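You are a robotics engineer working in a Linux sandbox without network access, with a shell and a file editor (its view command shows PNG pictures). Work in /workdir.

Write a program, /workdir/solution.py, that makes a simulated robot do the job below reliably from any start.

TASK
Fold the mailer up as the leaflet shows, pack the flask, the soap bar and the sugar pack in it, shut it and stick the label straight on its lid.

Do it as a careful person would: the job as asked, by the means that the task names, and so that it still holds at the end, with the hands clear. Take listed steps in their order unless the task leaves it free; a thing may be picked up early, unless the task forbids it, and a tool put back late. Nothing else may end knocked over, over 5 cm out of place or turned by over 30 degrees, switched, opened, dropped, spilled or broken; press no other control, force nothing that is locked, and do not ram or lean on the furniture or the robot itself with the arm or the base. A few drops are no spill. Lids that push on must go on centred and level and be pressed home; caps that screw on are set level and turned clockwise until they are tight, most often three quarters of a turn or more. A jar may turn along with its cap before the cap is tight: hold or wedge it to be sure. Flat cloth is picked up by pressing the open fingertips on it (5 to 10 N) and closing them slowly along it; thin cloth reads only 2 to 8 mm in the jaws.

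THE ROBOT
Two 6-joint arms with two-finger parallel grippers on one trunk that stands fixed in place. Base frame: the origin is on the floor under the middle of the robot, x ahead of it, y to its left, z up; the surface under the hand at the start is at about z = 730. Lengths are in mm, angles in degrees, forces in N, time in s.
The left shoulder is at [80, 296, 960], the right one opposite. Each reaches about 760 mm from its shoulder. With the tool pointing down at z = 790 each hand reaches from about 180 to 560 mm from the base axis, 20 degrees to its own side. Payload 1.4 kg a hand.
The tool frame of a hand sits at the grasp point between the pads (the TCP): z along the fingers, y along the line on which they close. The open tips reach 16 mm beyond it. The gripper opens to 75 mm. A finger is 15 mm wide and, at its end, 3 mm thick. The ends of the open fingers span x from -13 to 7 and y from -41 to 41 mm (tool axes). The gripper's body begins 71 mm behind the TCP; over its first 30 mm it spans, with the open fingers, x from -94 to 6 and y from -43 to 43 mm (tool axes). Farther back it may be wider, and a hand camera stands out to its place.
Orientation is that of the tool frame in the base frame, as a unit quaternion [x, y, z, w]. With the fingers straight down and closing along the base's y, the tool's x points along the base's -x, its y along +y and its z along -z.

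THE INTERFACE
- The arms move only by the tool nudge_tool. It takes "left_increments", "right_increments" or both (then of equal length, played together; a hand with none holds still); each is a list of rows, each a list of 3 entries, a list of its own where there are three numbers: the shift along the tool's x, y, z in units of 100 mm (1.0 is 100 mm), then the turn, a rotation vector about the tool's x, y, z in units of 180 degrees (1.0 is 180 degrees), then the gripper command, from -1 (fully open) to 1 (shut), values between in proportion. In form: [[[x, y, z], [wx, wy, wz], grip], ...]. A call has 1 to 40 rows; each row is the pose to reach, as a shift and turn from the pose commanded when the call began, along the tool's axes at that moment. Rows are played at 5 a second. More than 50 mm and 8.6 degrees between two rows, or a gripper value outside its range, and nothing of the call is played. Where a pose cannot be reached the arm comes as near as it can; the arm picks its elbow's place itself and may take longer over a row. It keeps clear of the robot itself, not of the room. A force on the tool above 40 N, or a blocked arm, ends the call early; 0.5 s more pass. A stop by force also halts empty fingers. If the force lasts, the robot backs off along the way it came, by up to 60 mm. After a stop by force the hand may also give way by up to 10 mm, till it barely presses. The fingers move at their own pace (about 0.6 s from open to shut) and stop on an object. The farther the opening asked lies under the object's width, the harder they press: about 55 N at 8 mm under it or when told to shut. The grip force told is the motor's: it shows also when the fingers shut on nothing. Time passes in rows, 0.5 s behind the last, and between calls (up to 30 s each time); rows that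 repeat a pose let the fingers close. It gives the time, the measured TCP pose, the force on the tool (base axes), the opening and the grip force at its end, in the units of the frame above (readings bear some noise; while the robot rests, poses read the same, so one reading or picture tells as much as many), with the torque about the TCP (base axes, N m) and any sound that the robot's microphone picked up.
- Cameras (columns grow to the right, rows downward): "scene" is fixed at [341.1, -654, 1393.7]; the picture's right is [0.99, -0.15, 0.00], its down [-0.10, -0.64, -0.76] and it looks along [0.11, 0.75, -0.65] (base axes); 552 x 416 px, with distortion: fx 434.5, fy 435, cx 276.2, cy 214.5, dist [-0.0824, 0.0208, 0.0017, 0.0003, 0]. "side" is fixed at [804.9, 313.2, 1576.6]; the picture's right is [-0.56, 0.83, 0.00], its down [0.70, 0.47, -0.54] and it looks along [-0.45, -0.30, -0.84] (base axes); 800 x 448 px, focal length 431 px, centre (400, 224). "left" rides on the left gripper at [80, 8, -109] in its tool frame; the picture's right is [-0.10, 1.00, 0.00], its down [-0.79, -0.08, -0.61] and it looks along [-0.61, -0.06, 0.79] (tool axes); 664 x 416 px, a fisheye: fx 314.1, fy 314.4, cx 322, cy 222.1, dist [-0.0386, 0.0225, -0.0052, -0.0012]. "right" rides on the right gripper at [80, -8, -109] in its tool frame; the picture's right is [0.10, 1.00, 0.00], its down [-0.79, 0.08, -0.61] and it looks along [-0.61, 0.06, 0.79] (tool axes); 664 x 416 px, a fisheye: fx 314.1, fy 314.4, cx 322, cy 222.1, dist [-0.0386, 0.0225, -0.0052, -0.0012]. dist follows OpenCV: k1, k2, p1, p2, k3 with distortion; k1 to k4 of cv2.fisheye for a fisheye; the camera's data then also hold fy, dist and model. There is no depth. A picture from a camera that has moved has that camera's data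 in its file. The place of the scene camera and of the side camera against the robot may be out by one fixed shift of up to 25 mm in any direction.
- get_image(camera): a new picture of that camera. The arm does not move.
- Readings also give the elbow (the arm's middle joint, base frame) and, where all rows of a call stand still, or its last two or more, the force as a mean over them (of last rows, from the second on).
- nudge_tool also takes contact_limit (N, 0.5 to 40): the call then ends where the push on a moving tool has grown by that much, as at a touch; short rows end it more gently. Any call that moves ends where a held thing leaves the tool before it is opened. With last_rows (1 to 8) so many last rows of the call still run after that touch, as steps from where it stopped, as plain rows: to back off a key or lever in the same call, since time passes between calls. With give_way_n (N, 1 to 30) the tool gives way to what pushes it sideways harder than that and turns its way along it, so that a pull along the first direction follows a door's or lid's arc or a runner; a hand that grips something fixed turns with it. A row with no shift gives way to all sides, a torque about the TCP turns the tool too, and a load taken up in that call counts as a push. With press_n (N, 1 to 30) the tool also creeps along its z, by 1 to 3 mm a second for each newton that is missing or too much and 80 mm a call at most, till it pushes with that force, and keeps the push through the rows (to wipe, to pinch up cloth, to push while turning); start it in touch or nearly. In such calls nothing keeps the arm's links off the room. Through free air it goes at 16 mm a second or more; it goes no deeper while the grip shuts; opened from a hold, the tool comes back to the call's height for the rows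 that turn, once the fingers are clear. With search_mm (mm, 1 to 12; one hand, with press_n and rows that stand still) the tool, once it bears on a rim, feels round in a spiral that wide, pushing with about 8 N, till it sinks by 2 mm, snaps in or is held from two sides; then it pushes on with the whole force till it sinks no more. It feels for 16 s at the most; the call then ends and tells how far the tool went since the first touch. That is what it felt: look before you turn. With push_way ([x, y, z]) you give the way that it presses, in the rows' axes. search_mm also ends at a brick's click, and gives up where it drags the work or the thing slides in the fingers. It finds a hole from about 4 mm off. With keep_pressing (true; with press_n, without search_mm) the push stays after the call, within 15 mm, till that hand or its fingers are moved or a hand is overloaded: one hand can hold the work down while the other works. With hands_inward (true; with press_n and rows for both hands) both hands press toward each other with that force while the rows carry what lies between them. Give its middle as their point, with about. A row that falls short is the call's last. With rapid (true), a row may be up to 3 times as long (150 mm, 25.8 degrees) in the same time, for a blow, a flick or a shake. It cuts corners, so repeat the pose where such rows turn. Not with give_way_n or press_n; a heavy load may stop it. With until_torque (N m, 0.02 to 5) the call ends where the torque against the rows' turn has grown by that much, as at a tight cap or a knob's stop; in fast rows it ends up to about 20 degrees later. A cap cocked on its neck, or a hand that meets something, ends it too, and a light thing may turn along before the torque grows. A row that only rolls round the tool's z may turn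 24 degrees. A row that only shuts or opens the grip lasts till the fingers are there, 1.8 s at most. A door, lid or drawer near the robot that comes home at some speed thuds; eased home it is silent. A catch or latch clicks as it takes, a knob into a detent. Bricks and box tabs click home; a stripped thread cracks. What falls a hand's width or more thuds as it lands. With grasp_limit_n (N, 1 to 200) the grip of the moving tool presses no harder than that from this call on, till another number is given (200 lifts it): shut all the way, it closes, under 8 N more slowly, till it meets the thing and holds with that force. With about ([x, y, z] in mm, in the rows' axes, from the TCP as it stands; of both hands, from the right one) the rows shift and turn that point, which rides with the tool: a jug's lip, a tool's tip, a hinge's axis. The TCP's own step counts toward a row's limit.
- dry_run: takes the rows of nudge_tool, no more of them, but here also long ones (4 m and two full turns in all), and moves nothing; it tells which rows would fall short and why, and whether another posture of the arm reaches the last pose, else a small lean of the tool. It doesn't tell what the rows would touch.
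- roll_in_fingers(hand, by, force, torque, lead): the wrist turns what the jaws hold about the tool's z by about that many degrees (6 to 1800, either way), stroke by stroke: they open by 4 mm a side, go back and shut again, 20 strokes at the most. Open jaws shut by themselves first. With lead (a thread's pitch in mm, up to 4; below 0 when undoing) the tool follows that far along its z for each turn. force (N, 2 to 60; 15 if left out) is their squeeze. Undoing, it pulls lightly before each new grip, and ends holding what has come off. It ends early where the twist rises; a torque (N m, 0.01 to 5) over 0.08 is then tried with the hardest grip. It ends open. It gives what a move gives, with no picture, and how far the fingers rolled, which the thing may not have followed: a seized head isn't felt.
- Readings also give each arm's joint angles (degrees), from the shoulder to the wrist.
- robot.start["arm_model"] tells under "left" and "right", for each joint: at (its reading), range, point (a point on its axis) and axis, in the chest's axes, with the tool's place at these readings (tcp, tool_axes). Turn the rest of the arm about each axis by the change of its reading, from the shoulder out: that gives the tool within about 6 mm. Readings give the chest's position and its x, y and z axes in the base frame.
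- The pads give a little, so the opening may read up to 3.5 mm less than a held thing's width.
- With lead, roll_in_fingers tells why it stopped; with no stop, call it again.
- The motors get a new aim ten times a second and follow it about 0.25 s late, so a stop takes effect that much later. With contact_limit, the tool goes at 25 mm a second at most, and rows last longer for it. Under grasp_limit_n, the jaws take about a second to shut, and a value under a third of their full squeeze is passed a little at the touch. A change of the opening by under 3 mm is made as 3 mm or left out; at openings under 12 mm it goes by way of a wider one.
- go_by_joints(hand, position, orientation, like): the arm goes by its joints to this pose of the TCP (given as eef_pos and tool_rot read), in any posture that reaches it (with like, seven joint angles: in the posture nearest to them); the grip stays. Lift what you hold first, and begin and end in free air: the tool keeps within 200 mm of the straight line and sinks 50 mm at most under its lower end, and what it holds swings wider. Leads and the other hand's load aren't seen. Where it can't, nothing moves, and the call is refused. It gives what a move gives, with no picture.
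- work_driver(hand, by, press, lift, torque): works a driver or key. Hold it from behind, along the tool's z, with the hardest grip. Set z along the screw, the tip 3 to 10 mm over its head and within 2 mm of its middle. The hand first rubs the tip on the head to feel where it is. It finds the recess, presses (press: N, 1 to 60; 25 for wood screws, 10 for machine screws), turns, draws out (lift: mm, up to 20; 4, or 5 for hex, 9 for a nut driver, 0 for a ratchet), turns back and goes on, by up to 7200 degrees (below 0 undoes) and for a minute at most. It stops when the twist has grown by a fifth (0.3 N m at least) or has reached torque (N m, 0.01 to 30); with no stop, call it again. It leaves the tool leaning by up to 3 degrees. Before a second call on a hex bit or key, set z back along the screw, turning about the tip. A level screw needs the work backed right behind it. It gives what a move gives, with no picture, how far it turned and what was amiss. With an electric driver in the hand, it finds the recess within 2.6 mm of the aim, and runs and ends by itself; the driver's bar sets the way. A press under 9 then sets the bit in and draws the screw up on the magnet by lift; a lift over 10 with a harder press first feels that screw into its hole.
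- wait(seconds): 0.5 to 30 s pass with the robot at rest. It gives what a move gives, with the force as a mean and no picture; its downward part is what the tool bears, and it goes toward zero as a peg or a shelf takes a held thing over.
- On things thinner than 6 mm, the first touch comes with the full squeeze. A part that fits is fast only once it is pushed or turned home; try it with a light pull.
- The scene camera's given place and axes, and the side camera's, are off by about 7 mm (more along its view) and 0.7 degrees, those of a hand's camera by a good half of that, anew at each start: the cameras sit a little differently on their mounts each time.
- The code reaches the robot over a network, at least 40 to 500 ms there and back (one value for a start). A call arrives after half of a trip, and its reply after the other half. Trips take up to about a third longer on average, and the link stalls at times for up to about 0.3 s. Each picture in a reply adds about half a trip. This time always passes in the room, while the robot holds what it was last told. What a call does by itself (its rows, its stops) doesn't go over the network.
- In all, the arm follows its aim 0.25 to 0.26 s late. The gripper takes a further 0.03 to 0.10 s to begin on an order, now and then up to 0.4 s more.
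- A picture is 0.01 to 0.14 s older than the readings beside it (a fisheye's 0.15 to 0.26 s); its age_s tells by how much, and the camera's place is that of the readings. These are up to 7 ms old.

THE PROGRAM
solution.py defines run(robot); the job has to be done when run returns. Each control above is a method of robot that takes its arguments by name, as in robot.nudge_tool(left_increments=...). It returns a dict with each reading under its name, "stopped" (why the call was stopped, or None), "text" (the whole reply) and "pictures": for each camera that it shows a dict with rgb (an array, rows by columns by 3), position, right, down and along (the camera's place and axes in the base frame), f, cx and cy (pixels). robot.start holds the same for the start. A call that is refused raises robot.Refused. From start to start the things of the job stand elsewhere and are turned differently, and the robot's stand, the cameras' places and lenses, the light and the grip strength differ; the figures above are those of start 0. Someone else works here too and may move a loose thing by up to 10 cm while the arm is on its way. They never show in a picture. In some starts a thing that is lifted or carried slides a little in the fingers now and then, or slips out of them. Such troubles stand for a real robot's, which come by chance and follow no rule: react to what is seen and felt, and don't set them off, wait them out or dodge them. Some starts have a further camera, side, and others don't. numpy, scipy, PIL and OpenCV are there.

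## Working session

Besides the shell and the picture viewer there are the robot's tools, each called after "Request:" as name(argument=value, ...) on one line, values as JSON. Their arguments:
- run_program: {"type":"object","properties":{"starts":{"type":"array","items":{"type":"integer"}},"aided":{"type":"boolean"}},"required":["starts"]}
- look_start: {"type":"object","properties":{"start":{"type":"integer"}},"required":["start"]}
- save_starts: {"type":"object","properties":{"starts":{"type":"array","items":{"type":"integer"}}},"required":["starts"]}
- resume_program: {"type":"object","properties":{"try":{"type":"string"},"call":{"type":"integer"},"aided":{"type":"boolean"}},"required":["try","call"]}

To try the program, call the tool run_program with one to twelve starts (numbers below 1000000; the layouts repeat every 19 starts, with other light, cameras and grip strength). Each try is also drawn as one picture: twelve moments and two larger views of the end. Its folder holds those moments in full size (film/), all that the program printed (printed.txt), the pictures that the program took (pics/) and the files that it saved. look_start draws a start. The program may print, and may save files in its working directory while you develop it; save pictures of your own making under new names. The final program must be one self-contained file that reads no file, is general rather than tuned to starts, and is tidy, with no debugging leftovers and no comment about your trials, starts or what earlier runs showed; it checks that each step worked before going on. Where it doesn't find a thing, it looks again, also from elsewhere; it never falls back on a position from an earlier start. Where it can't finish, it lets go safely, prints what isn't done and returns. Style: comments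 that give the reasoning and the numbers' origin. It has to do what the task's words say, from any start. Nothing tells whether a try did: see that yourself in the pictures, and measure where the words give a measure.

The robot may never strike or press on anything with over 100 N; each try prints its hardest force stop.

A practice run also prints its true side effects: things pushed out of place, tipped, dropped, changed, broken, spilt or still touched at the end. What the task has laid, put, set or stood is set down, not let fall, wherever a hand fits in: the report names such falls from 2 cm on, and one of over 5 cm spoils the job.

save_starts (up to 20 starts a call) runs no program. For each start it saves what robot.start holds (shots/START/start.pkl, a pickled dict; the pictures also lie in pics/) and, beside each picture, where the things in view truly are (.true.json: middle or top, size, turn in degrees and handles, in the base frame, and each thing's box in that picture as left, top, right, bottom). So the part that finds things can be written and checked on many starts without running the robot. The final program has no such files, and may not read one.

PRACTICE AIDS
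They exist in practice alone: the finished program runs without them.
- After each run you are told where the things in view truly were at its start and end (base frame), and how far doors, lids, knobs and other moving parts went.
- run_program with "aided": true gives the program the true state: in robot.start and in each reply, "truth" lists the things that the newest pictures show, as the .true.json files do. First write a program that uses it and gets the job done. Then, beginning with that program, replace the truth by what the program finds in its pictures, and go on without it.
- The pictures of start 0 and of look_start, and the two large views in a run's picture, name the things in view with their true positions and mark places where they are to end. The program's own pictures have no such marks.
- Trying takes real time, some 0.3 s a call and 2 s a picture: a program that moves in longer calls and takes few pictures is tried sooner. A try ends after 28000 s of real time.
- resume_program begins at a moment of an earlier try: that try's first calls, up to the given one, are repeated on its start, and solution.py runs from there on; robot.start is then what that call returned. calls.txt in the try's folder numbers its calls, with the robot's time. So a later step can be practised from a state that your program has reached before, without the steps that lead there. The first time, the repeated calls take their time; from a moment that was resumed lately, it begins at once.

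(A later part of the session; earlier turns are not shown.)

```bash
cd /workdir && sed -n 110,330p src/pack.py; python3 /tmp/sl.py 101_start109 | cut -c1-150 | awk '/DONE 12/{f=1} f' | head -44
```

```text
        """Move an item over the table."""
        def place(bearing, pitch, t):
            return between(T, goal, t) @ pose([-3, 0, 0], upright(bearing, pitch)) @ pose([-5 * np.sign(pitch), 0, -16])

        def rating(hand, *touch):
            keys = [(place(*touch, t), opening, TIP) for t in (0, 1)] + [(pose(50 * UP) @ place(*touch, t), opening) for t in (0, 1)]
            return self.rate(hand, keys, cards=[card] * 4, but=[name])

        T, card, opening = self.things[name].T, self.card(), 24
        hand, *touch = self.choose([(hand, bearing, pitch) for pitch in (0, 25, 45, -20) for hand in (nearer(T), other(nearer(T)))
                                    for bearing in range(-90, 270, 45)], rating, f'the {name}')
        self.park(other(hand))
        self.travel(hand, pose(50 * UP) @ place(*touch, 0), opening)
        self.verify(hand, name)
        self.drag(hand, lambda t: place(*touch, t))
        self.go(hand, pose(50 * UP) @ place(*touch, 1))

    def sweep(self, site):
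        """The mailer's poses on its way to the site: straight, or round a corner if the feeder is in the way."""
        M = self.tracker.M
        shift = site[:3, 3] - M[:3, 3]
        ways = [[between(A, B, t) for A, B in ((M, corner), (corner, site)) for t in (0.5, 1)]
                for corner in (between(M, site, 0.5), pose(shift * [0, 1, 0]) @ M, pose(shift) @ M, pose(-shift) @ site)]
        return self.best(ways, lambda *way: min(map(self.clearance, way[:-1])) / 4)[0]

    def shift(self, site):
        """Draw the mailer to the site by a panel that stands."""
        self.clear_way(self.sweep(site))
        if not near(self.tracker.M, site, 7, 2.5):
            move = site @ inv(self.tracker.M)
            hand = self.hold_front(HANDS, (30, 65), move) if self.tracker.angles['front'] > 66 else self.hold_ear(move)
            self.go(hand, *[M @ inv(self.tracker.M) @ self.here(hand) for M in self.sweep(site)], speed=8)
            self.tracker.put(site)
            self.let_go(hand)
            self.look(hand, 'scene', moved=8)

    def work_area(self, sites):
        """The card's points as the mailer passes these poses. While its sides are open, the hands need the whole flat blank's room."""
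        angles = self.tracker.angles if self.tracker.angles['left outer'] > 80 else {}
        return np.vstack([card_points(M, angles) for M in sites])

    def clear_way(self, sites):
        """Slide aside the items that lie where the mailer is to go."""
        self.clear(self.work_area(sites), ITEMS)

    def clear(self, area, names):
        for name in 3 * names:
            if name in self.things and self.things[name].distance(area).min() < self.margin:
                self.locate(name)
                if self.things[name].distance(area).min() < self.margin:
                    self.set_aside(name, area, names)

    def set_aside(self, name, area, movable, suits=lambda goal: 1):
        """Slide an item, by the shortest free way, to a place that lies off this area and suits.
        Where there is none, the other movable items make room first."""
        thing, card, tree = self.things[name], self.card(), cKDTree(area)
        movable = tuple(one for one in movable if one != name)

        def room(T, but):
            points = apply(T, thing.skin())
            return min(card.query(points, distance_upper_bound=60)[0].min(),
                       *[one.distance(points).min() for key, one in self.things.items() if key not in (name, *but)])

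        def rating(goal, but=()):
            score = (tree.query(apply(goal, thing.skin()), distance_upper_bound=90)[0].min() - self.margin - 6) / 15
            if score > 0:
                score = min(score, (room(goal, but) - 12) / 8)
            if score < 0 or min(room(T, but) for T in way(goal)) < min(room(thing.T, but) - 2, 8):
                return -1
            return min(score, suits(goal))

        def way(goal):
            return [between(thing.T, goal, t) for t in np.linspace(0.1, 1, 10)]

        x, y = thing.T[:2, 3]
        goals = [pose(thing.T[:3, 3] + length * rot('z', heading)[:, 0], rot('z', turn) @ thing.T[:3, :3])
                 for length in range(30, 260, 25) for turn in (0, 35, -35, 70, -70) for heading in range(0, 360, 20)]
        goals = [(T,) for T in goals if min(x - 5, 290) < T[0, 3] < 570 and 130 < T[1, 3] * np.sign(y) < self.aside]      # within reach
        (goal,), score = self.best(goals, rating)
        if score < 0:
            goal, = self.choose(goals, lambda T: rating(T, movable), f'a free place for the {name}')
            self.clear(np.vstack([area] + [apply(T, thing.skin()) for T in way(goal)[2:]]), movable)
        self.slide(name, goal)
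        thing.T = goal
        self.locate(name)

    # ------------------------------------------------------------ packing

    # Where each item goes in the box (X, Y), and how far it leans as it is set down: the fingers
    # thicken by 20 degrees towards the hand and would else meet the side walls.
    BERTHS = {'soap bar': (54, 10, -15), 'sugar pack': (-53, 10, 15), 'flask': (0, 5, 0)}
    # From which end the hand comes, and how far it is pitched to keep its body off the standing lid.
    GRIPS = ((1, 33), (-1, 33), (1, 40), (-1, 40))

    @staticmethod
    def grip(way, pitch):
        """The hand's pose in an item's frame, with the jaws across its width."""
        return pose([0, 0, -9], upright(90 + 90 * way, pitch)) @ pose([0, 0, -11])

    def berth(self, name, way, pitch):
        (X, Y, lean), (_, half, height) = self.BERTHS[name], np.abs(BOUNDS[name][0])
        item = pose([X, Y, CARD + abs(sin(lean)) * half], rot('y', lean) @ rot('z', 90 * way)) @ pose(height * UP)
        return self.tracker.M @ item @ self.grip(way, pitch)

    def rate_grip(self, name, T, card, *grip):
        T = T @ self.grip(*grip)
        fingers = apply(T, both(ROUGH_FINGER, 70))
        return min(self.rate(nearer(T), [(T, 70), (pose(60 * UP) @ T, 70)], cards=[card] * 2, but=[name]),
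                   card.query(fingers, distance_upper_bound=30)[0].min() / 10 - 1, (fingers[:, 0].min() - STAND[0]) / 16 - 1)

    def rate_berth(self, hand, name, *grip):
        return self.rate(hand, [(self.berth(name, *grip), 50)], but=ITEMS)

    def take(self, name):
        """Pick an item up, after sliding it to a better place if need be."""
        def ease(T):
            return max(self.rate_grip(name, T, card, *grip) for grip in self.GRIPS) - 0.15

        card = self.card()
        self.locate(name)
        for _ in range(3):
            if ease(self.things[name].T) < 0:
                self.set_aside(name, self.work_area([self.tracker.M]), ITEMS, ease)
        thing = self.things[name]
        hand = nearer(thing.T)
        grip = self.choose(self.GRIPS, lambda *grip: min(self.rate_grip(name, thing.T, card, *grip), self.rate_berth(hand, name, *grip)),
                           f'the {name}')
        arm, T = self.arms[hand], thing.T @ self.grip(*grip)
        self.travel(hand, pose(60 * UP) @ T, 70)
        self.verify(hand, name)
        self.creep(hand, T, 40 * UP)
        self.go(hand, T, opening=0, grasp_limit_n=10, hold=8)       # gentle enough for a light carton
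        self.check(abs(arm.width - 2 * thing.high[1]) < 5, f'the {name} is not properly in the jaws')
        arm.load, self.held, self.lifted = apply(inv(self.grip(*grip)), thing.skin()), (name, hand, grip), name
        self.go(hand, pose(50 * UP) @ T, speed=10)

    def unload(self):
        self.held = None
        for arm in self.arms.values():
            arm.load = np.zeros((0, 3))

    def put_back(self):
        """Set the item that is being carried down where it was taken, unless it has slipped out."""
        name, hand, grip = self.held
        if self.arms[hand].width > 35 and self.arms[hand].squeeze > 3:
            T = self.things[name].T @ self.grip(*grip)
            self.travel(hand, pose(50 * UP) @ T)
            self.go(hand, T, speed=8)
            self.unload()
            self.let_go(hand, 70)
        self.unload()

    def find_in_box(self, hand, name):
        """How far right of the box's middle an item lies, or None if it does not lie in the box."""
        middle = self.tracker.M @ pose([0, 0, CARD - BOUNDS[name][0][2]])
        for slants in ((15, 25, 35), (30, 40)):
            score, T = find(self.peer(hand, middle[:3, 3], 240, slants), LOOKS[name], middle, 90, CARD_COLOUR)
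            X, Y, _ = apply(inv(middle), T[:3, 3])
            if score > 0.4 and abs(X) < 82 and abs(Y) < 42:
                return X
        return None

    def pack(self, name):
        """Put an item into the box. One that has slipped out of the jaws may have landed there."""
        hand = nearer(self.things[name].T)
        if self.lifted != name or self.find_in_box(hand, name) is None:
            self.take(name)
            self.set_in(*self.held)
            self.check(self.find_in_box(hand, name) is not None, f'the {name} does not lie in the box')
        del self.things[name]

    def set_in(self, name, hand, grip):
        arm, X = self.arms[hand], self.BERTHS[name][0]

        def above(Y, share=1.0):
            return share * self.tracker.M[:3, :3] @ [-X / 3, Y, 85]

        self.approach(hand, lambda: pose(above(-5)) @ self.berth(name, *grip))
        T = self.berth(name, *grip)
        self.creep(hand, T, above(-5, 0.6))
        self.check(arm.width > 35, f'the {name} has slipped out of the jaws')
        self.unload()
        self.go(hand, T, push=-2 * UP)
        T = pose(6 * self.tracker.M[:3, 1]) @ T
        self.go(hand, T, speed=3)
        self.go(hand, T, opening=arm.width + 7, hold=4)
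        self.go(hand, pose(above(-25)) @ T, speed=12)
        self.look(hand, moved=4)

    def draw_in(self, name):
        """The fingers beside the middle item push the outer ones to about 57 mm from the middle, and from 59 mm on
        a wing lands on them. So they are drawn back till they touch the middle one, at 45 mm."""
        def place(pitch, t, over=0):
            spot = X + t * (44 * np.sign(X) - X), self.BERTHS[name][1] + 3 - over / 4, CARD - BOUNDS[name][0][2] + over
            return self.at(spot, upright(-90, pitch), (5, 0, 16))

        def rating(hand, pitch):
            return self.rate(hand, [(place(pitch, 0), 24, TIP), (place(pitch, 1, 75), 24)])

        hand = nearer(self.tracker.M)
        X = self.find_in_box(hand, name)
        self.check(X is not None, f'the {name} is not to be seen in the box')
        if abs(X) > 52:
            hand, pitch = self.choose([(one, pitch) for one in (hand, other(hand)) for pitch in (33, 40)], rating, f'the packed {name}')
            self.park(other(hand))
            self.approach(hand, lambda: place(pitch, 1, 75), 24)
            self.drag(hand, lambda t: place(pitch, t))
            self.go(hand, place(pitch, 1, 75), speed=12)
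            self.look(hand, moved=4)

    # ------------------------------------------------------------ the label

    LABEL_SPOT = np.array([12, 3, 64.0])        # the leaflet has it a little right of the lid's middle
    # The camera's side, and the hand's lean to the front and pitch. The more it leans, the less the label is bent.
    LABEL_GRIPS = [(bearing, lean, pitch) for lean in (50, 42, 35, 28, 23) for bearing, pitch in ((0, 0), (180, 0), (180, -30), (180, -44))]

    @staticmethod
    def lower_tip(grip, opening):
        bearing, _, pitch = grip
        return np.array([5 * np.sign(pitch), cos(bearing) * opening / 2, 16])

[527] DONE 12 fold_right_side 7s
[527] site 379 -7 -91 c0
[529] find soap 0.64 [-0 6 0]
[529] soap bar 1 33 0
[549] find soap 0.77 [2 2 0]
[549] DONE 13 load 3s
[549] site 382 -5 -92 c0
[552] find suga 0.31 [-1 5 0]
[554] find suga 0.86 [1 7 1]
[554] sugar pack -1 33 1
[574] find suga 0.62 [5 3 0]
[574] DONE 14 load 4s
[574] site 384 -5 -92 c0
[576] find flas 0.83 [-3 4 1]
[576] flask -1 33 1
[596] find flas 0.70 [4 3 0]
[596] DONE 15 load 4s
[596] site 384 -4 -92 c0
[599] find soap 0.74 [5 2 -0]
[599] packed soap bar right 33 1
[612] find suga 0.39 [30 16 -172]
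[614] find suga 0.29 [-58 -91 98]
[614] Trouble with drawing the goods together: the sugar pack is not to be seen in the box
[619] look ls 440 li~1 M[376, -7] -93 t0 fw=89 l=-1
[624] look rs 409 li~0 M[376, -7] -93 t0 fw=89 l=-1
[624] site 382 -4 -92 c0
[626] find soap 0.70 [4 2 1]
[628] find suga 0.39 [30 15 -173]
[630] find suga 0.45 [27 19 -174]
[630] Trouble with drawing the goods together: the sugar pack is not to be seen in the box
[635] look ls 439 li~-0 M[376, -7] -93 t0 fw=89 l=-1
[640] look rs 389 li~-0 M[376, -7] -93 t0 fw=89 l=-1
[640] site 382 -4 -92 c0
[642] find soap 0.70 [4 3 0]
[644] find suga 0.39 [31 17 -172]
[646] find suga 0.45 [26 19 -176]
[646] Trouble with drawing the goods together: the sugar pack is not to be seen in the box
[651] look ls 462 li~-0 M[376, -7] -93 t0 fw=89 l=-1
[656] look rs 399 li~-0 M[376, -7] -93 t0 fw=89 l=-1
[656] site 382 -4 -92 c0
[658] find soap 0.68 [1 1 1]
[660] find suga 0.39 [29 15 -172]
[662] find suga 0.44 [26 17 -176]
[662] Trouble with drawing the goods together: the sugar pack is not to be seen in the box
```

```bash
cd /workdir && export OMP_NUM_THREADS=1; cat /tmp/tm.py | cut -c1-260; python3 /tmp/tm.py 101:109 564 612 "soap bar" "sugar pack" flask | cut -c1-200; RAW=1 python3 - <<'E'
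import sys; sys.path.insert(0,'/workdir/tools')
from lib import *
L=log('101:109'); ims=[]
for n in (574,585,596,612):
    for k in (n,n-1,n+1):
        if L[k][0]=='get_image': ims.append(small(list(L[k][2]['pictures'].values())[0]['rgb'][::-1,::-1],0.8)); break
save(sheet(ims,2))
E
```

```text
import sys; sys.path.insert(0,'/workdir/tools')
from fast import *
R=Run(sys.argv[1]); L=rawlog(sys.argv[1])
for n in range(int(sys.argv[2]),int(sys.argv[3])+1):
    r=L[n-R.n0][2]; T={t['name']:t for t in r.get('truth') or []}; m=T.get('mailer',{})
    print(n,L[n-R.n0][0][:5],round(r.get('time',0),1),m.get('centre'),m.get('yaw'),m.get('tilt'),[(T[k].get('now'),T[k].get('centre')) for k in sys.argv[4:] if k in T], r.get('left_grip_width'), r.get('left_force'), (r['stopped'] or '')[:250])
564 get_i 0 [374.0, -8.0, 731.0] -92.0 0 [(None, [386.0, -62.0, 743.0]), (None, [377.0, 24.0, 832.0]), (None, [424.0, 407.0, 740.0])] None None 
565 nudge 1496.3 [374.0, -8.0, 731.0] -92.0 0 [(None, [386.0, -62.0, 743.0]), (None, [376.0, 33.0, 795.0]), (None, [424.0, 407.0, 740.0])] 47.9 [-1.1, -1.2, 0.3] 
566 nudge 1498.3 [374.0, -8.0, 731.0] -92.0 0 [(None, [386.0, -62.0, 743.0]), (None, [380.0, 35.0, 774.0]), (None, [424.0, 407.0, 740.0])] 47.9 [-0.2, -1.1, 2.3] 
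567 nudge 1500.4 [374.0, -8.0, 731.0] -92.0 0 [(None, [386.0, -62.0, 743.0]), (None, [382.0, 41.0, 751.0]), (None, [424.0, 407.0, 740.0])] 47.9 [-0.9, -1.9, 2.4] 
568 nudge 1502.2 [374.0, -8.0, 731.0] -92.0 0 [(None, [386.0, -62.0, 743.0]), (None, [381.0, 42.0, 750.0]), (None, [424.0, 407.0, 740.0])] 47.9 [-0.4, 0.6, -0.2] 
569 nudge 1504.0 [375.0, -8.0, 731.0] -92.0 0 [(None, [386.0, -62.0, 743.0]), (None, [389.0, 38.0, 753.0]), (None, [424.0, 407.0, 740.0])] 47.9 [-5.5, 5.5, 1.3] 
570 nudge 1505.7 [375.0, -8.0, 731.0] -93.0 0 [(None, [387.0, -62.0, 743.0]), (None, [390.0, 40.0, 743.0]), (None, [424.0, 407.0, 740.0])] 54.9 [0.2, -1.7, 1.6] 
571 nudge 1508.3 [375.0, -8.0, 731.0] -93.0 0 [(None, [387.0, -62.0, 743.0]), (None, [390.0, 41.0, 743.0]), (None, [424.0, 407.0, 740.0])] 54.8 [1.3, 1.2, -2.8] 
572 get_i 0 [375.0, -8.0, 731.0] -93.0 0 [(None, [387.0, -62.0, 743.0]), (None, [390.0, 41.0, 743.0]), (None, [424.0, 407.0, 740.0])] None None 
573 nudge 1510.6 [375.0, -8.0, 731.0] -93.0 0 [(None, [387.0, -62.0, 743.0]), (None, [390.0, 41.0, 743.0]), (None, [424.0, 407.0, 740.0])] 74.8 [-0.2, -0.5, -3.1] 
574 get_i 0 [375.0, -8.0, 731.0] -93.0 0 [(None, [387.0, -62.0, 743.0]), (None, [390.0, 41.0, 743.0]), (None, [424.0, 407.0, 740.0])] None None 
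575 nudge 1520.2 [375.0, -8.0, 731.0] -93.0 0 [(None, [387.0, -62.0, 743.0]), (None, [390.0, 41.0, 743.0]), (None, [424.0, 407.0, 740.0])] 74.8 [-11.1, -1.7, -0.1] 
576 get_i 0 [375.0, -8.0, 731.0] -93.0 0 [(None, [387.0, -62.0, 743.0]), (None, [390.0, 41.0, 743.0]), (None, [424.0, 407.0, 740.0])] None None 
577 nudge 1525.3 [375.0, -8.0, 731.0] -93.0 0 [(None, [387.0, -62.0, 743.0]), (None, [390.0, 41.0, 743.0]), (None, [424.0, 407.0, 740.0])] 70.8 [5.8, 1.9, -2.9] 
578 get_i 0 [375.0, -8.0, 731.0] -93.0 0 [(None, [387.0, -62.0, 743.0]), (None, [390.0, 41.0, 743.0]), (None, [424.0, 407.0, 740.0])] None None 
579 nudge 1526.6 [375.0, -8.0, 731.0] -93.0 0 [(None, [387.0, -62.0, 743.0]), (None, [390.0, 41.0, 743.0]), (None, [424.0, 407.0, 740.0])] 70.8 [1.3, 0.1, 2.8] 
580 nudge 1528.4 [375.0, -8.0, 731.0] -93.0 0 [(None, [387.0, -62.0, 743.0]), (None, [390.0, 41.0, 743.0]), (None, [424.0, 407.0, 740.0])] 70.8 [-0.6, -0.6, 3.3] 
581 nudge 1530.2 [375.0, -8.0, 731.0] -93.0 0 [(None, [387.0, -62.0, 743.0]), (None, [390.0, 41.0, 743.0]), (None, [424.0, 407.0, 740.0])] 70.8 [0.3, -0.8, 4.0] 
582 nudge 1532.6 [375.0, -8.0, 731.0] -93.0 0 [(None, [387.0, -62.0, 743.0]), (None, [390.0, 41.0, 743.0]), (None, [424.0, 406.0, 740.0])] 43.6 [-0.4, -1.0, 2.0] 
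583 nudge 1534.9 [375.0, -8.0, 731.0] -93.0 0 [(None, [387.0, -62.0, 743.0]), (None, [390.0, 41.0, 743.0]), (None, [425.0, 407.0, 787.0])] 43.8 [0.5, -0.7, -5.0] 
584 nudge 1545.0 [375.0, -8.0, 731.0] -93.0 0 [(None, [387.0, -62.0, 743.0]), (None, [390.0, 41.0, 743.0]), (None, [348.0, 296.0, 973.0])] 43.8 [-4.8, 1.0, -4.1] 
585 nudge 1552.2 [375.0, -8.0, 731.0] -93.0 0 [(None, [387.0, -62.0, 743.0]), (None, [390.0, 41.0, 743.0]), (None, [373.0, -5.0, 825.0])] 43.8 [0.2, 1.4, 1.8] 
586 get_i 0 [375.0, -8.0, 731.0] -93.0 0 [(None, [387.0, -62.0, 743.0]), (None, [390.0, 41.0, 743.0]), (None, [373.0, -5.0, 825.0])] None None 
587 nudge 1553.6 [375.0, -8.0, 731.0] -93.0 0 [(None, [387.0, -62.0, 743.0]), (None, [390.0, 41.0, 743.0]), (None, [372.0, -3.0, 792.0])] 43.8 [-0.4, -0.6, 2.0] 
588 nudge 1555.6 [375.0, -8.0, 731.0] -93.0 0 [(None, [387.0, -62.0, 743.0]), (None, [390.0, 41.0, 743.0]), (None, [377.0, -9.0, 771.0])] 43.8 [0.1, -0.4, 2.4] 
589 nudge 1557.6 [375.0, -8.0, 731.0] -93.0 0 [(None, [387.0, -62.0, 743.0]), (None, [390.0, 41.0, 743.0]), (None, [374.0, -6.0, 758.0])] 43.8 [-6.3, 3.7, 14.0] 
590 nudge 1559.5 [375.0, -8.0, 731.0] -93.0 0 [(None, [387.0, -62.0, 743.0]), (None, [390.0, 41.0, 743.0]), (None, [374.0, -6.0, 758.0])] 43.8 [-4.8, 0.9, 10.0] 
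591 nudge 1561.3 [376.0, -7.0, 731.0] -93.0 0 [(None, [388.0, -67.0, 743.0]), (None, [400.0, 29.0, 759.0]), (None, [386.0, -11.0, 744.0])] 43.8 [-4.8, 1.4, 1.9] 
592 nudge 1562.9 [376.0, -7.0, 731.0] -93.0 0 [(None, [388.0, -67.0, 743.0]), (None, [400.0, 34.0, 759.0]), (None, [386.0, -11.0, 743.0])] 50.9 [3.6, -5.4, -4.2] 
593 nudge 1565.6 [376.0, -7.0, 731.0] -93.0 0 [(None, [388.0, -67.0, 743.0]), (None, [399.0, 28.0, 757.0]), (None, [386.0, -11.0, 743.0])] 50.9 [1.5, 0.7, -3.1] 
594 get_i 0 [376.0, -7.0, 731.0] -93.0 0 [(None, [388.0, -67.0, 743.0]), (None, [399.0, 28.0, 757.0]), (None, [386.0, -11.0, 743.0])] None None 
595 nudge 1568.3 [376.0, -7.0, 731.0] -93.0 0 [(None, [388.0, -67.0, 743.0]), (None, [399.0, 28.0, 757.0]), (None, [386.0, -11.0, 743.0])] 74.8 [-0.7, -0.4, -3.4] 
596 get_i 0 [376.0, -7.0, 731.0] -93.0 0 [(None, [388.0, -67.0, 743.0]), (None, [399.0, 28.0, 757.0]), (None, [386.0, -11.0, 743.0])] None None 
597 nudge 1574.0 [376.0, -7.0, 731.0] -93.0 0 [(None, [388.0, -67.0, 743.0]), (None, [399.0, 28.0, 757.0]), (None, [386.0, -11.0, 743.0])] 74.8 [6.4, 0.1, 1.3] 
598 nudge 1578.5 [376.0, -7.0, 731.0] -93.0 0 [(None, [388.0, -67.0, 743.0]), (None, [399.0, 28.0, 757.0]), (None, [386.0, -11.0, 743.0])] 74.8 [6.6, -0.6, 1.4] 
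599 get_i 0 [376.0, -7.0, 731.0] -93.0 0 [(None, [388.0, -67.0, 743.0]), (None, [399.0, 28.0, 757.0]), (None, [386.0, -11.0, 743.0])] None None 
600 nudge 1581.4 [376.0, -7.0, 731.0] -93.0 0 [(None, [388.0, -67.0, 743.0]), (None, [399.0, 28.0, 757.0]), (None, [386.0, -11.0, 743.0])] 74.8 [7.1, -0.4, 2.1] 
601 get_i 0 [376.0, -7.0, 731.0] -93.0 0 [(None, [388.0, -67.0, 743.0]), (None, [399.0, 28.0, 757.0]), (None, [386.0, -11.0, 743.0])] None None 
602 nudge 1583.0 [376.0, -7.0, 731.0] -93.0 0 [(None, [388.0, -67.0, 743.0]), (None, [399.0, 28.0, 757.0]), (None, [386.0, -11.0, 743.0])] 74.8 [6.4, -0.2, 2.1] 
603 nudge 1584.6 [376.0, -7.0, 731.0] -93.0 0 [(None, [388.0, -67.0, 743.0]), (None, [399.0, 28.0, 757.0]), (None, [386.0, -11.0, 743.0])] 74.8 [6.5, -0.2, 2.2] 
604 nudge 1586.2 [376.0, -7.0, 731.0] -93.0 0 [(None, [388.0, -67.0, 743.0]), (None, [399.0, 28.0, 757.0]), (None, [386.0, -11.0, 743.0])] 74.8 [6.7, -1.8, 3.1] 
605 nudge 1588.1 [376.0, -7.0, 731.0] -93.0 0 [(None, [388.0, -67.0, 743.0]), (None, [399.0, 28.0, 757.0]), (None, [386.0, -11.0, 743.0])] 74.8 [6.3, -0.4, 1.8] 
606 nudge 1589.9 [376.0, -7.0, 731.0] -93.0 0 [(None, [389.0, -61.0, 743.0]), (None, [399.0, 28.0, 757.0]), (None, [386.0, -11.0, 743.0])] 74.8 [6.4, 0.6, 2.0] 
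607 nudge 1591.7 [376.0, -7.0, 731.0] -93.0 0 [(None, [390.0, -56.0, 743.0]), (None, [399.0, 28.0, 757.0]), (None, [386.0, -10.0, 743.0])] 74.8 [6.4, 0.5, 1.2] 
608 nudge 1593.5 [376.0, -7.0, 731.0] -93.0 0 [(None, [390.0, -56.0, 743.0]), (None, [399.0, 28.0, 757.0]), (None, [386.0, -10.0, 743.0])] 74.8 [6.8, 0.0, 1.4] 
609 nudge 1596.0 [376.0, -7.0, 731.0] -93.0 0 [(None, [390.0, -56.0, 743.0]), (None, [399.0, 28.0, 757.0]), (None, [386.0, -10.0, 743.0])] 74.8 [6.0, -0.4, 1.6] 
610 get_i 0 [376.0, -7.0, 731.0] -93.0 0 [(None, [390.0, -56.0, 743.0]), (None, [399.0, 28.0, 757.0]), (None, [386.0, -10.0, 743.0])] None None 
611 nudge 1598.7 [376.0, -7.0, 731.0] -93.0 0 [(None, [390.0, -56.0, 743.0]), (None, [399.0, 28.0, 757.0]), (None, [386.0, -10.0, 743.0])] 74.8 [6.9, 0.7, 1.9] 
612 get_i 0 [376.0, -7.0, 731.0] -93.0 0 [(None, [390.0, -56.0, 743.0]), (None, [399.0, 28.0, 757.0]), (None, [386.0, -10.0, 743.0])] None None 
```

View /workdir/v/a.png

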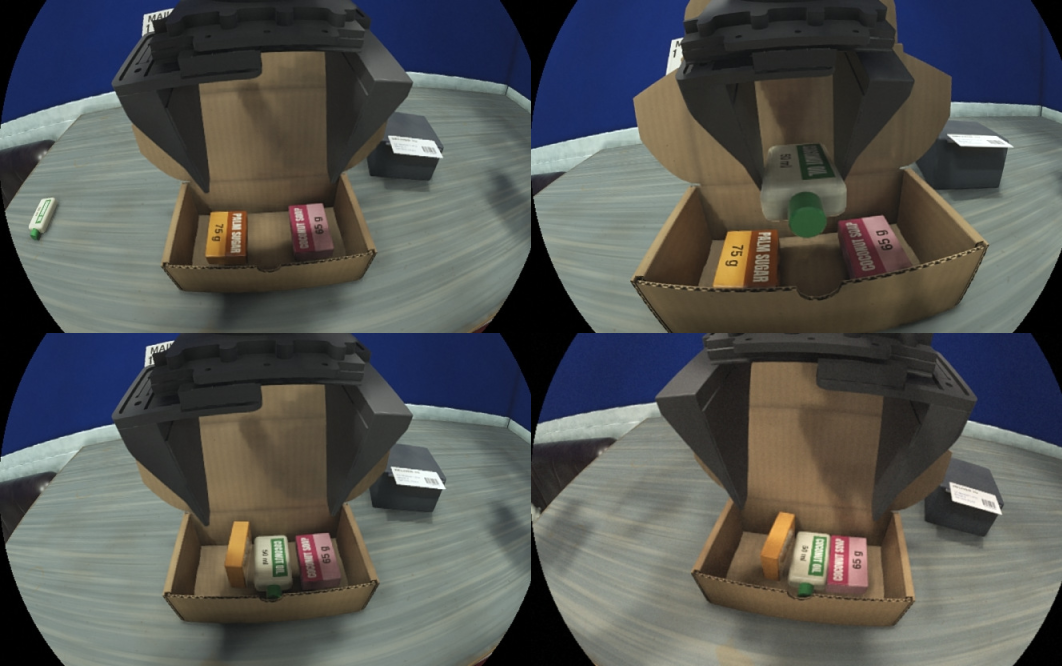

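```bash
cd /workdir && export OMP_NUM_THREADS=1; cat > /tmp/e2.py <<'E'
import sys; sys.path.insert(0,'/workdir/tools')
from ed import *
sub('src/fold.py','''    def check_hold(self, hand):''','''    def clamp(self, hand, push=None):
        """Jaws aim 8 mm under the width at which they first stall, so card that then gives way is left in a weak grip.
        Eased and shut anew, they press it flat."""
        arm, T = self.arms[hand], self.here(hand)
        for _ in range(3):
            if arm.squeeze < 20 and arm.width > 3.5:
                self.go(hand, T, opening=arm.width + 3.5, push=push, hold=1)
                self.go(hand, T, opening=0, push=push, hold=4)

    def check_hold(self, hand):''')
sub('src/fold.py','''        self.check(self.arms[side].width < 10, f'the jaws''','''        self.clamp(side)
        self.check(self.arms[side].width < 10, f'the jaws''')
sub('src/fold.py','''speed=4, push=-8 * UP, hold=4)
''','''speed=4, push=-8 * UP, hold=4)
                    self.clamp(side, -8 * UP)
''')
sub('src/pack.py','''    def set_in(self, name, hand, grip):''','''    def make_room(self, hand, name):
        """Part the middle item's neighbours with the empty jaws: a finger that came down on one would tip it over."""
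        def place(*offset):
            return pose(self.tracker.M[:3, :3] @ offset) @ self.berth(name, *grip)

        grip = self.choose(self.GRIPS, lambda *grip: self.rate_berth(hand, name, *grip), f'the place for the {name}')
        self.park(other(hand))
        self.approach(hand, lambda: place(0, -5, 85), 10)
        T = place(0, 10, 0)     # the fingers meet the neighbours at their middles, and so do not turn them
        self.creep(hand, T, 0.6 * (place(0, -5, 85) - T)[:3, 3])
        self.go(hand, T, T, T, opening=[58, 58, 45], speed=6)
        self.go(hand, place(0, -15, 85), speed=12)

    def set_in(self, name, hand, grip):''')
sub('src/pack.py','''        """The fingers beside the middle item push the outer ones to about 57 mm from the middle, and from 59 mm on
        a wing lands on them. So they are drawn back till they touch the middle one, at 45 mm."""''',
'''        """The outer items have been parted to about 61 mm from the middle, and from 59 mm on a wing lands on them.
        So they are drawn back till they touch the middle one, at 45 mm."""''')
sub('src/pack.py','''        self.check(X is not None, f'the {name} is not to be seen in the box')
        if abs(X) > 52:''','''        if X is None:       # it was seen there after packing; if it is in the way, the lid will tell
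            print(f'The {name} cannot be made out in the box and is left as it lies.')
        elif abs(X) > 52:''')
sub('src/job.py','''            self.shift(site)
            self.pack(name)
''','''            self.shift(site)
            if name == ITEMS[-1] and self.lifted != name:
                self.make_room(nearer(self.things[name].T), name)
            self.pack(name)
''')
E
python3 /tmp/e2.py; python3 /tmp/sl.py 101_start47 | grep -n "DONE\|ODD\|ridge\|side " | cut -c1-80 | awk -F'[][]' '$2>460' | awk '{printf "%s; ", $0}' | sed 's/[0-9]*:\[/[/g; s/ODD[^;]*;/ODD;/g' | cut -c1-1500; python3 tools/build.py all; time tools/mocks.sh 8 9; N=4 tools/mocksum.sh 8 9
```

```text
[463] DONE 10 crease_end 12s; [506] left side 30 -5 1; [524] ODD; [548] ODD; [559] left ridge 8 180 0; [567] ODD; [568] ODD; [569] ODD; [570] ODD; [571] ODD; [577] left side 30 -5 1; [589] ODD; the ; [598] ODD; [599] ODD; [600] ODD; [624] ODD; [625] ODD; [636] left ridge 15 0 0; [651] left ridge 15 -30 0; [664] left ridge 15 0 1; [677] left side 30 -5 1; [719] ODD; [720] ODD; [721] ODD; [732] left ridge 15 0 0; [741] ODD; [748] DONE 11 fold_body 22s; [762] rolled left side 5 25 30 0; [769] right side 35 5 0; [784] ODD; [794] DONE 12 fold_right_side 12s; [830] DONE 13 load 5s; [852] DONE 14 load 4s; [885] DONE 15 load 4s; [925] DONE 16 gather 3s; [976] ODD; the; [982] DONE 17 fold_flaps 9s; [1016] ODD; the; [1024] DONE 18 fold_left_wing 5s; [1064] DONE 19 close 5s; [1090] DONE 20 put_label_on 3s; [1145] DONE 21 stick_label 2s; 
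== 8 mock ok, calls 909, 148 s slides 0
[421] site 396 30 -91 c1.2
== 9 mock ok, calls 901, 135 s slides 0
[389] site 403 92 -85 c1.2
real	2m29.027s
user	4m26.918s
sys	0m0.361s
```

```bash
cd /workdir && export OMP_NUM_THREADS=1; python3 /tmp/sl.py 101_start47 | cut -c1-170 | awk -F'[][]' '$2>463 && $2<640' | grep -v ODD; grep "^\[589\]" runs/101_start47/log.txt;  python3 /tmp/sl.py 101_start47 | cut -c1-140 | awk -F'[][]' '$2>1088'; python3 tools/rolls.py 101 2>&1 | cut -c1-250 | tail -32
```

```text
[475] look ls 640 WRONG li17/26 lt64/58 M[339, 85, 732] -89 t0 fw=82
[476] right back ear 5 90 0
[478] look r 214 WRONG li16/26 lt64/58 M[339, 85, 732] -89 t0 fw=82
[484] look s 261 ba~51 rbe~90 M[376, 86] -88 t0 fw=82 l=-0
[484] left back ear 41 90 0
[495] look s 172 ba~88 lbe~90 WRONG li16/26 lt64/57 M[378, 86, 732] -92 t0 fw=82
[495] right back ear 30 0
[506] left side 30 -5 1
[508] look l 111 off[-6 1 -0] WRONG ro17/10 rfe99/88 li17/26 lt64/57 M[378, 85] -92 t0 fw=83
[559] look l 98 off[-3 0 -0] lo~90 lt~80 li~99 lfe~90 WRONG rfe99/90 ba85/91 li99/88 fr80/85 lt80/70 M[376, 84] -92 t0 fw=85
[559] left ridge 8 180 0
[563] look l 82 WRONG rfe99/90 ba85/92 li99/74 lt80/70 M[376, 84] -92 t0 fw=85
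[575] look l 78 lo~90 lt~80 li~99 lfe~90 WRONG rfe99/90 ba85/92 li64/55 lt48/58 lo51/85 lfe100/87 M[376, 84] -92 t0 fw=85
[576] look l 76 lo~90 lt~80 li~99 lfe~90 WRONG rfe99/90 ba85/92 li65/55 lt48/58 lo51/85 lfe99/87 M[376, 84] -92 t0 fw=85
[577] left side 30 -5 1
[580] look l 91 WRONG rfe99/90 li65/55 lt48/58 lfe100/87 M[376, 84] -92 t0 fw=85
[636] look l 125 lo~90 lt~80 li~99 lfe~90 WRONG rfe99/90 li99/106 fr83/91 lt80/70 M[375, 84] -92 t0 fw=91
[636] left ridge 15 0 0
[589] ODD ['stopped in row 5 (left hand): the held thing left the tool; the comman']
[1090] find labe 0.96 [3 -1 -1]
[1090] DONE 20 put_label_on 3s
[1094] find labe 0.87 [3 -1 1]
[1094] laid label right -90 0 1
[1145] find labe 0.88 [3 -1 0]
[1145] DONE 21 stick_label 2s
[1146] MARK end
:47 l 508: 18/57/26 f83 b86 e98,92 | +8:w41 o87 t73 i64 f83 b85; +9:w22 t80 i84 f83 b85; +10:w9 t71 i109 f83 b85; +12:w9 t68 i112 f83 b85; +18:t72 i101 f83 b85; +19:t70 i104 f83 b85; +25:t73 i97 f83 b85; +26:t70 i110 f83 b85; +28H:t69 i111 f83 b83; +
:47 l 563: 88/70/74 f85 b92 e90,90 | +8:w0 o85 t65 i61 f85 b92; +10H:o85 t65 i60 f85 b92; +11:w0 o85 t58 i55 f85 b92;
:47 l 563: 88/70/74 f85 b92 e90,90 | +8:w0 o85 t65 i61 f85 b92; +10H:o85 t65 i60 f85 b92; +11:w0 o85 t58 i55 f85 b92;
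:47 l 580: 52/58/55 f85 b92 e87,90 | +8:w40 o86 t59 i79 f85 b92; +9:w22 t66 i96 f85 b91; +10H:t70 i105 f85 b91; +12:w8 t70 i110 f85 b91; +13:t70 i103 f85 b91; +14:t69 i111 f85 b91; +22:t70 i106 f85 b91; +27:t70 i108 f85 b91; +28:t69 i111 f85 b91; +29
:96 r 475: 12/52/32 f88 b87 e89,89 | +8:w51 t56 i48 f89 b87; +9:w39 o87 t72 i65 f89 b87; +10:w21 t82 i80 f89 b87; +11:w15 t77 i93 f88 b86; +12:w9 t70 i110 f87 b86; +13:t73 i100 f87 b86; +14:t70 i106 f87 b86; +21:t72 i98 f87 b86; +22:t72 i101 f87 b86;
:96 r 475: 12/52/32 f88 b87 e89,89 | +8:w51 t56 i48 f89 b87; +9:w39 o87 t72 i65 f89 b87; +10:w21 t82 i80 f89 b87; +11:w15 t77 i93 f88 b86; +12:w9 t70 i110 f87 b86; +13:t73 i100 f87 b86; +14:t70 i106 f87 b86; +21:t72 i98 f87 b86; +22:t72 i101 f87 b86;
:96 r 475: 12/52/32 f88 b87 e89,89 | +8:w51 t56 i48 f89 b87; +9:w39 o87 t72 i65 f89 b87; +10:w21 t82 i80 f89 b87; +11:w15 t77 i93 f88 b86; +12:w9 t70 i110 f87 b86; +13:t73 i100 f87 b86; +14:t70 i106 f87 b86; +21:t72 i98 f87 b86; +22:t72 i101 f87 b86;
:96 r 513: 51/54/61 f88 b86 e89,89 | +8:w51 t54 i61 f88 b86; +9:w41 o86 t66 i74 f88 b86; +10:w19 t77 i90 f88 b86; +11:w9 t70 i110 f88 b87; +12:w15 t71 i102 f88 b86; +13:t71 i109 f87 b87; +20:t73 i107 f87 b86; +21:t69 i109 f87 b86; +27:t72 i108 f87 b8
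:101 l 474: 19/42/21 f84 b86 e99,87 | +8:w40 t72 i61 f83 b86; +9:w20 t82 i82 f83 b86; +10:w14 t76 i96 f84 b85; +11:w9 t69 i111 f84 b85; +12:w14 t69 i107 f84 b85; +13:t70 i110 f84 b85; +29H:t70 i110 f84 b83; +31H:t70 i110 f91 b83; +35H:t70 i110 f91 b9
:101 l 528: 88/65/84 f84 b92 e90,90 | +8:w0 o86 t79 i55 f85 b91; +10:w0 o87 t65 i65 f85 b92;
:101 l 541: 86/61/66 f84 b92 e89,90 | +8:w0 o84 t74 i47 f84 b92; +10:w0 o85 t63 i61 f84 b92;
:101 l 567: 51/45/63 f84 b92 e88,90 | +8:w41 o86 t51 i84 f84 b92; +9:w20 t62 i103 f84 b91; +10:w9 t66 i114 f84 b91; +11:w15 t66 i107 f84 b91; +12:w9 t67 i113 f84 b91; +20:t67 i106 f84 b91; +21:t68 i112 f84 b91; +27:t67 i103 f84 b91; +28:t69 i111 f84 
:103 l 663: 17/55/14 f80 b42 e102,79 | +8:w48 o81 t59 i29 f81 b39; +9:w48 o94 t56 i26 f81 b39; +10:w50 o96 t56 i40 f81 b39; +11:w40 o96 t48 i52 f80 b39; +13:o96 t46 i54 f80 b39; +14:o97 t18 i86 f79 b39; +15:o97 t5 i98 f79 b39; +16:o96 t-2 i106 f79 b3
:103 l 663: 17/55/14 f80 b42 e102,79 | +8:w48 o81 t59 i29 f81 b39; +9:w48 o94 t56 i26 f81 b39; +10:w50 o96 t56 i40 f81 b39; +11:w40 o96 t48 i52 f80 b39; +13:o96 t46 i54 f80 b39; +14:o97 t18 i86 f79 b39; +15:o97 t5 i98 f79 b39; +16:o96 t-2 i106 f79 b3
:103 l 663: 17/55/14 f80 b42 e102,79 | +8:w48 o81 t59 i29 f81 b39; +9:w48 o94 t56 i26 f81 b39; +10:w50 o96 t56 i40 f81 b39; +11:w40 o96 t48 i52 f80 b39; +13:o96 t46 i54 f80 b39; +14:o97 t18 i86 f79 b39; +15:o97 t5 i98 f79 b39; +16:o96 t-2 i106 f79 b3
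:103 l 691: 55/18/58 f80 b39 e102,98 |
:108 r 543: 12/57/26 f90 b90 e91,91 | +8:w42 o86 t73 i61 f90 b89; +9:w21 t84 i80 f90 b89; +10:w8 t70 i111 f90 b89; +11:w15 t74 i96 f90 b89; +12:w13 t72 i101 f90 b89; +16:t71 i103 f90 b89; +18:t73 i98 f90 b89; +19:t72 i101 f90 b89; +24:t71 i103 f90 b8
:108 r 543: 12/57/26 f90 b90 e91,91 | +8:w42 o86 t73 i61 f90 b89; +9:w21 t84 i80 f90 b89; +10:w8 t70 i111 f90 b89; +11:w15 t74 i96 f90 b89; +12:w13 t72 i101 f90 b89; +16:t71 i103 f90 b89; +18:t73 i98 f90 b89; +19:t72 i101 f90 b89; +24:t71 i103 f90 b8
:108 r 543: 12/57/26 f90 b90 e91,91 | +8:w42 o86 t73 i61 f90 b89; +9:w21 t84 i80 f90 b89; +10:w8 t70 i111 f90 b89; +11:w15 t74 i96 f90 b89; +12:w13 t72 i101 f90 b89; +16:t71 i103 f90 b89; +18:t73 i98 f90 b89; +19:t72 i101 f90 b89; +24:t71 i103 f90 b8
:111 r 621: 11/43/23 f88 b88 e90,90 | +8:w41 o85 t67 i67 f89 b88; +9:w20 t76 i87 f89 b88; +10:w9 t70 i110 f88 b88; +11:w15 t67 i104 f89 b88; +12:w9 t69 i111 f89 b88; +18:t68 i106 f89 b88; +19:t74 i106 f88 b88;
:114 l 424: 20/32/41 f82 b89 e98,87 | +8:w42 o87 t48 i88 f82 b89; +9:w19 t56 i109 f82 b89; +10:w9 t60 i120 f82 b89; +11:w14 t55 i117 f82 b89; +12:w9 t59 i121 f82 b89; +19:t54 i115 f82 b89; +20:t57 i121 f82 b89; +22:t59 i121 f82 b89; +26:t55 i115 f82 
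:114 l 480: 89/44/90 f83 b92 e90,90 | +8:w0 t64 i61 f83 b92; +9:w0 o87 t66 i60 f83 b92; +10:w0 t50 i73 f83 b92;
:114 l 493: 88/48/73 f83 b92 e90,90 | +8:w0 o86 t69 i60 f83 b92; +10:w0 o86 t58 i67 f83 b92;
:114 l 520: 52/41/70 f83 b92 e88,90 | +8:w40 o84 t37 i95 f83 b92; +9:w21 t46 i113 f84 b88; +10H:t46 i113 f84 b88; +12:w8 t58 i122 f84 b88; +13:t54 i117 f84 b88; +14:t59 i121 f84 b88; +16:t60 i119 f84 b89; +20:t55 i116 f84 b89; +21:t58 i121 f84 b89; +
```

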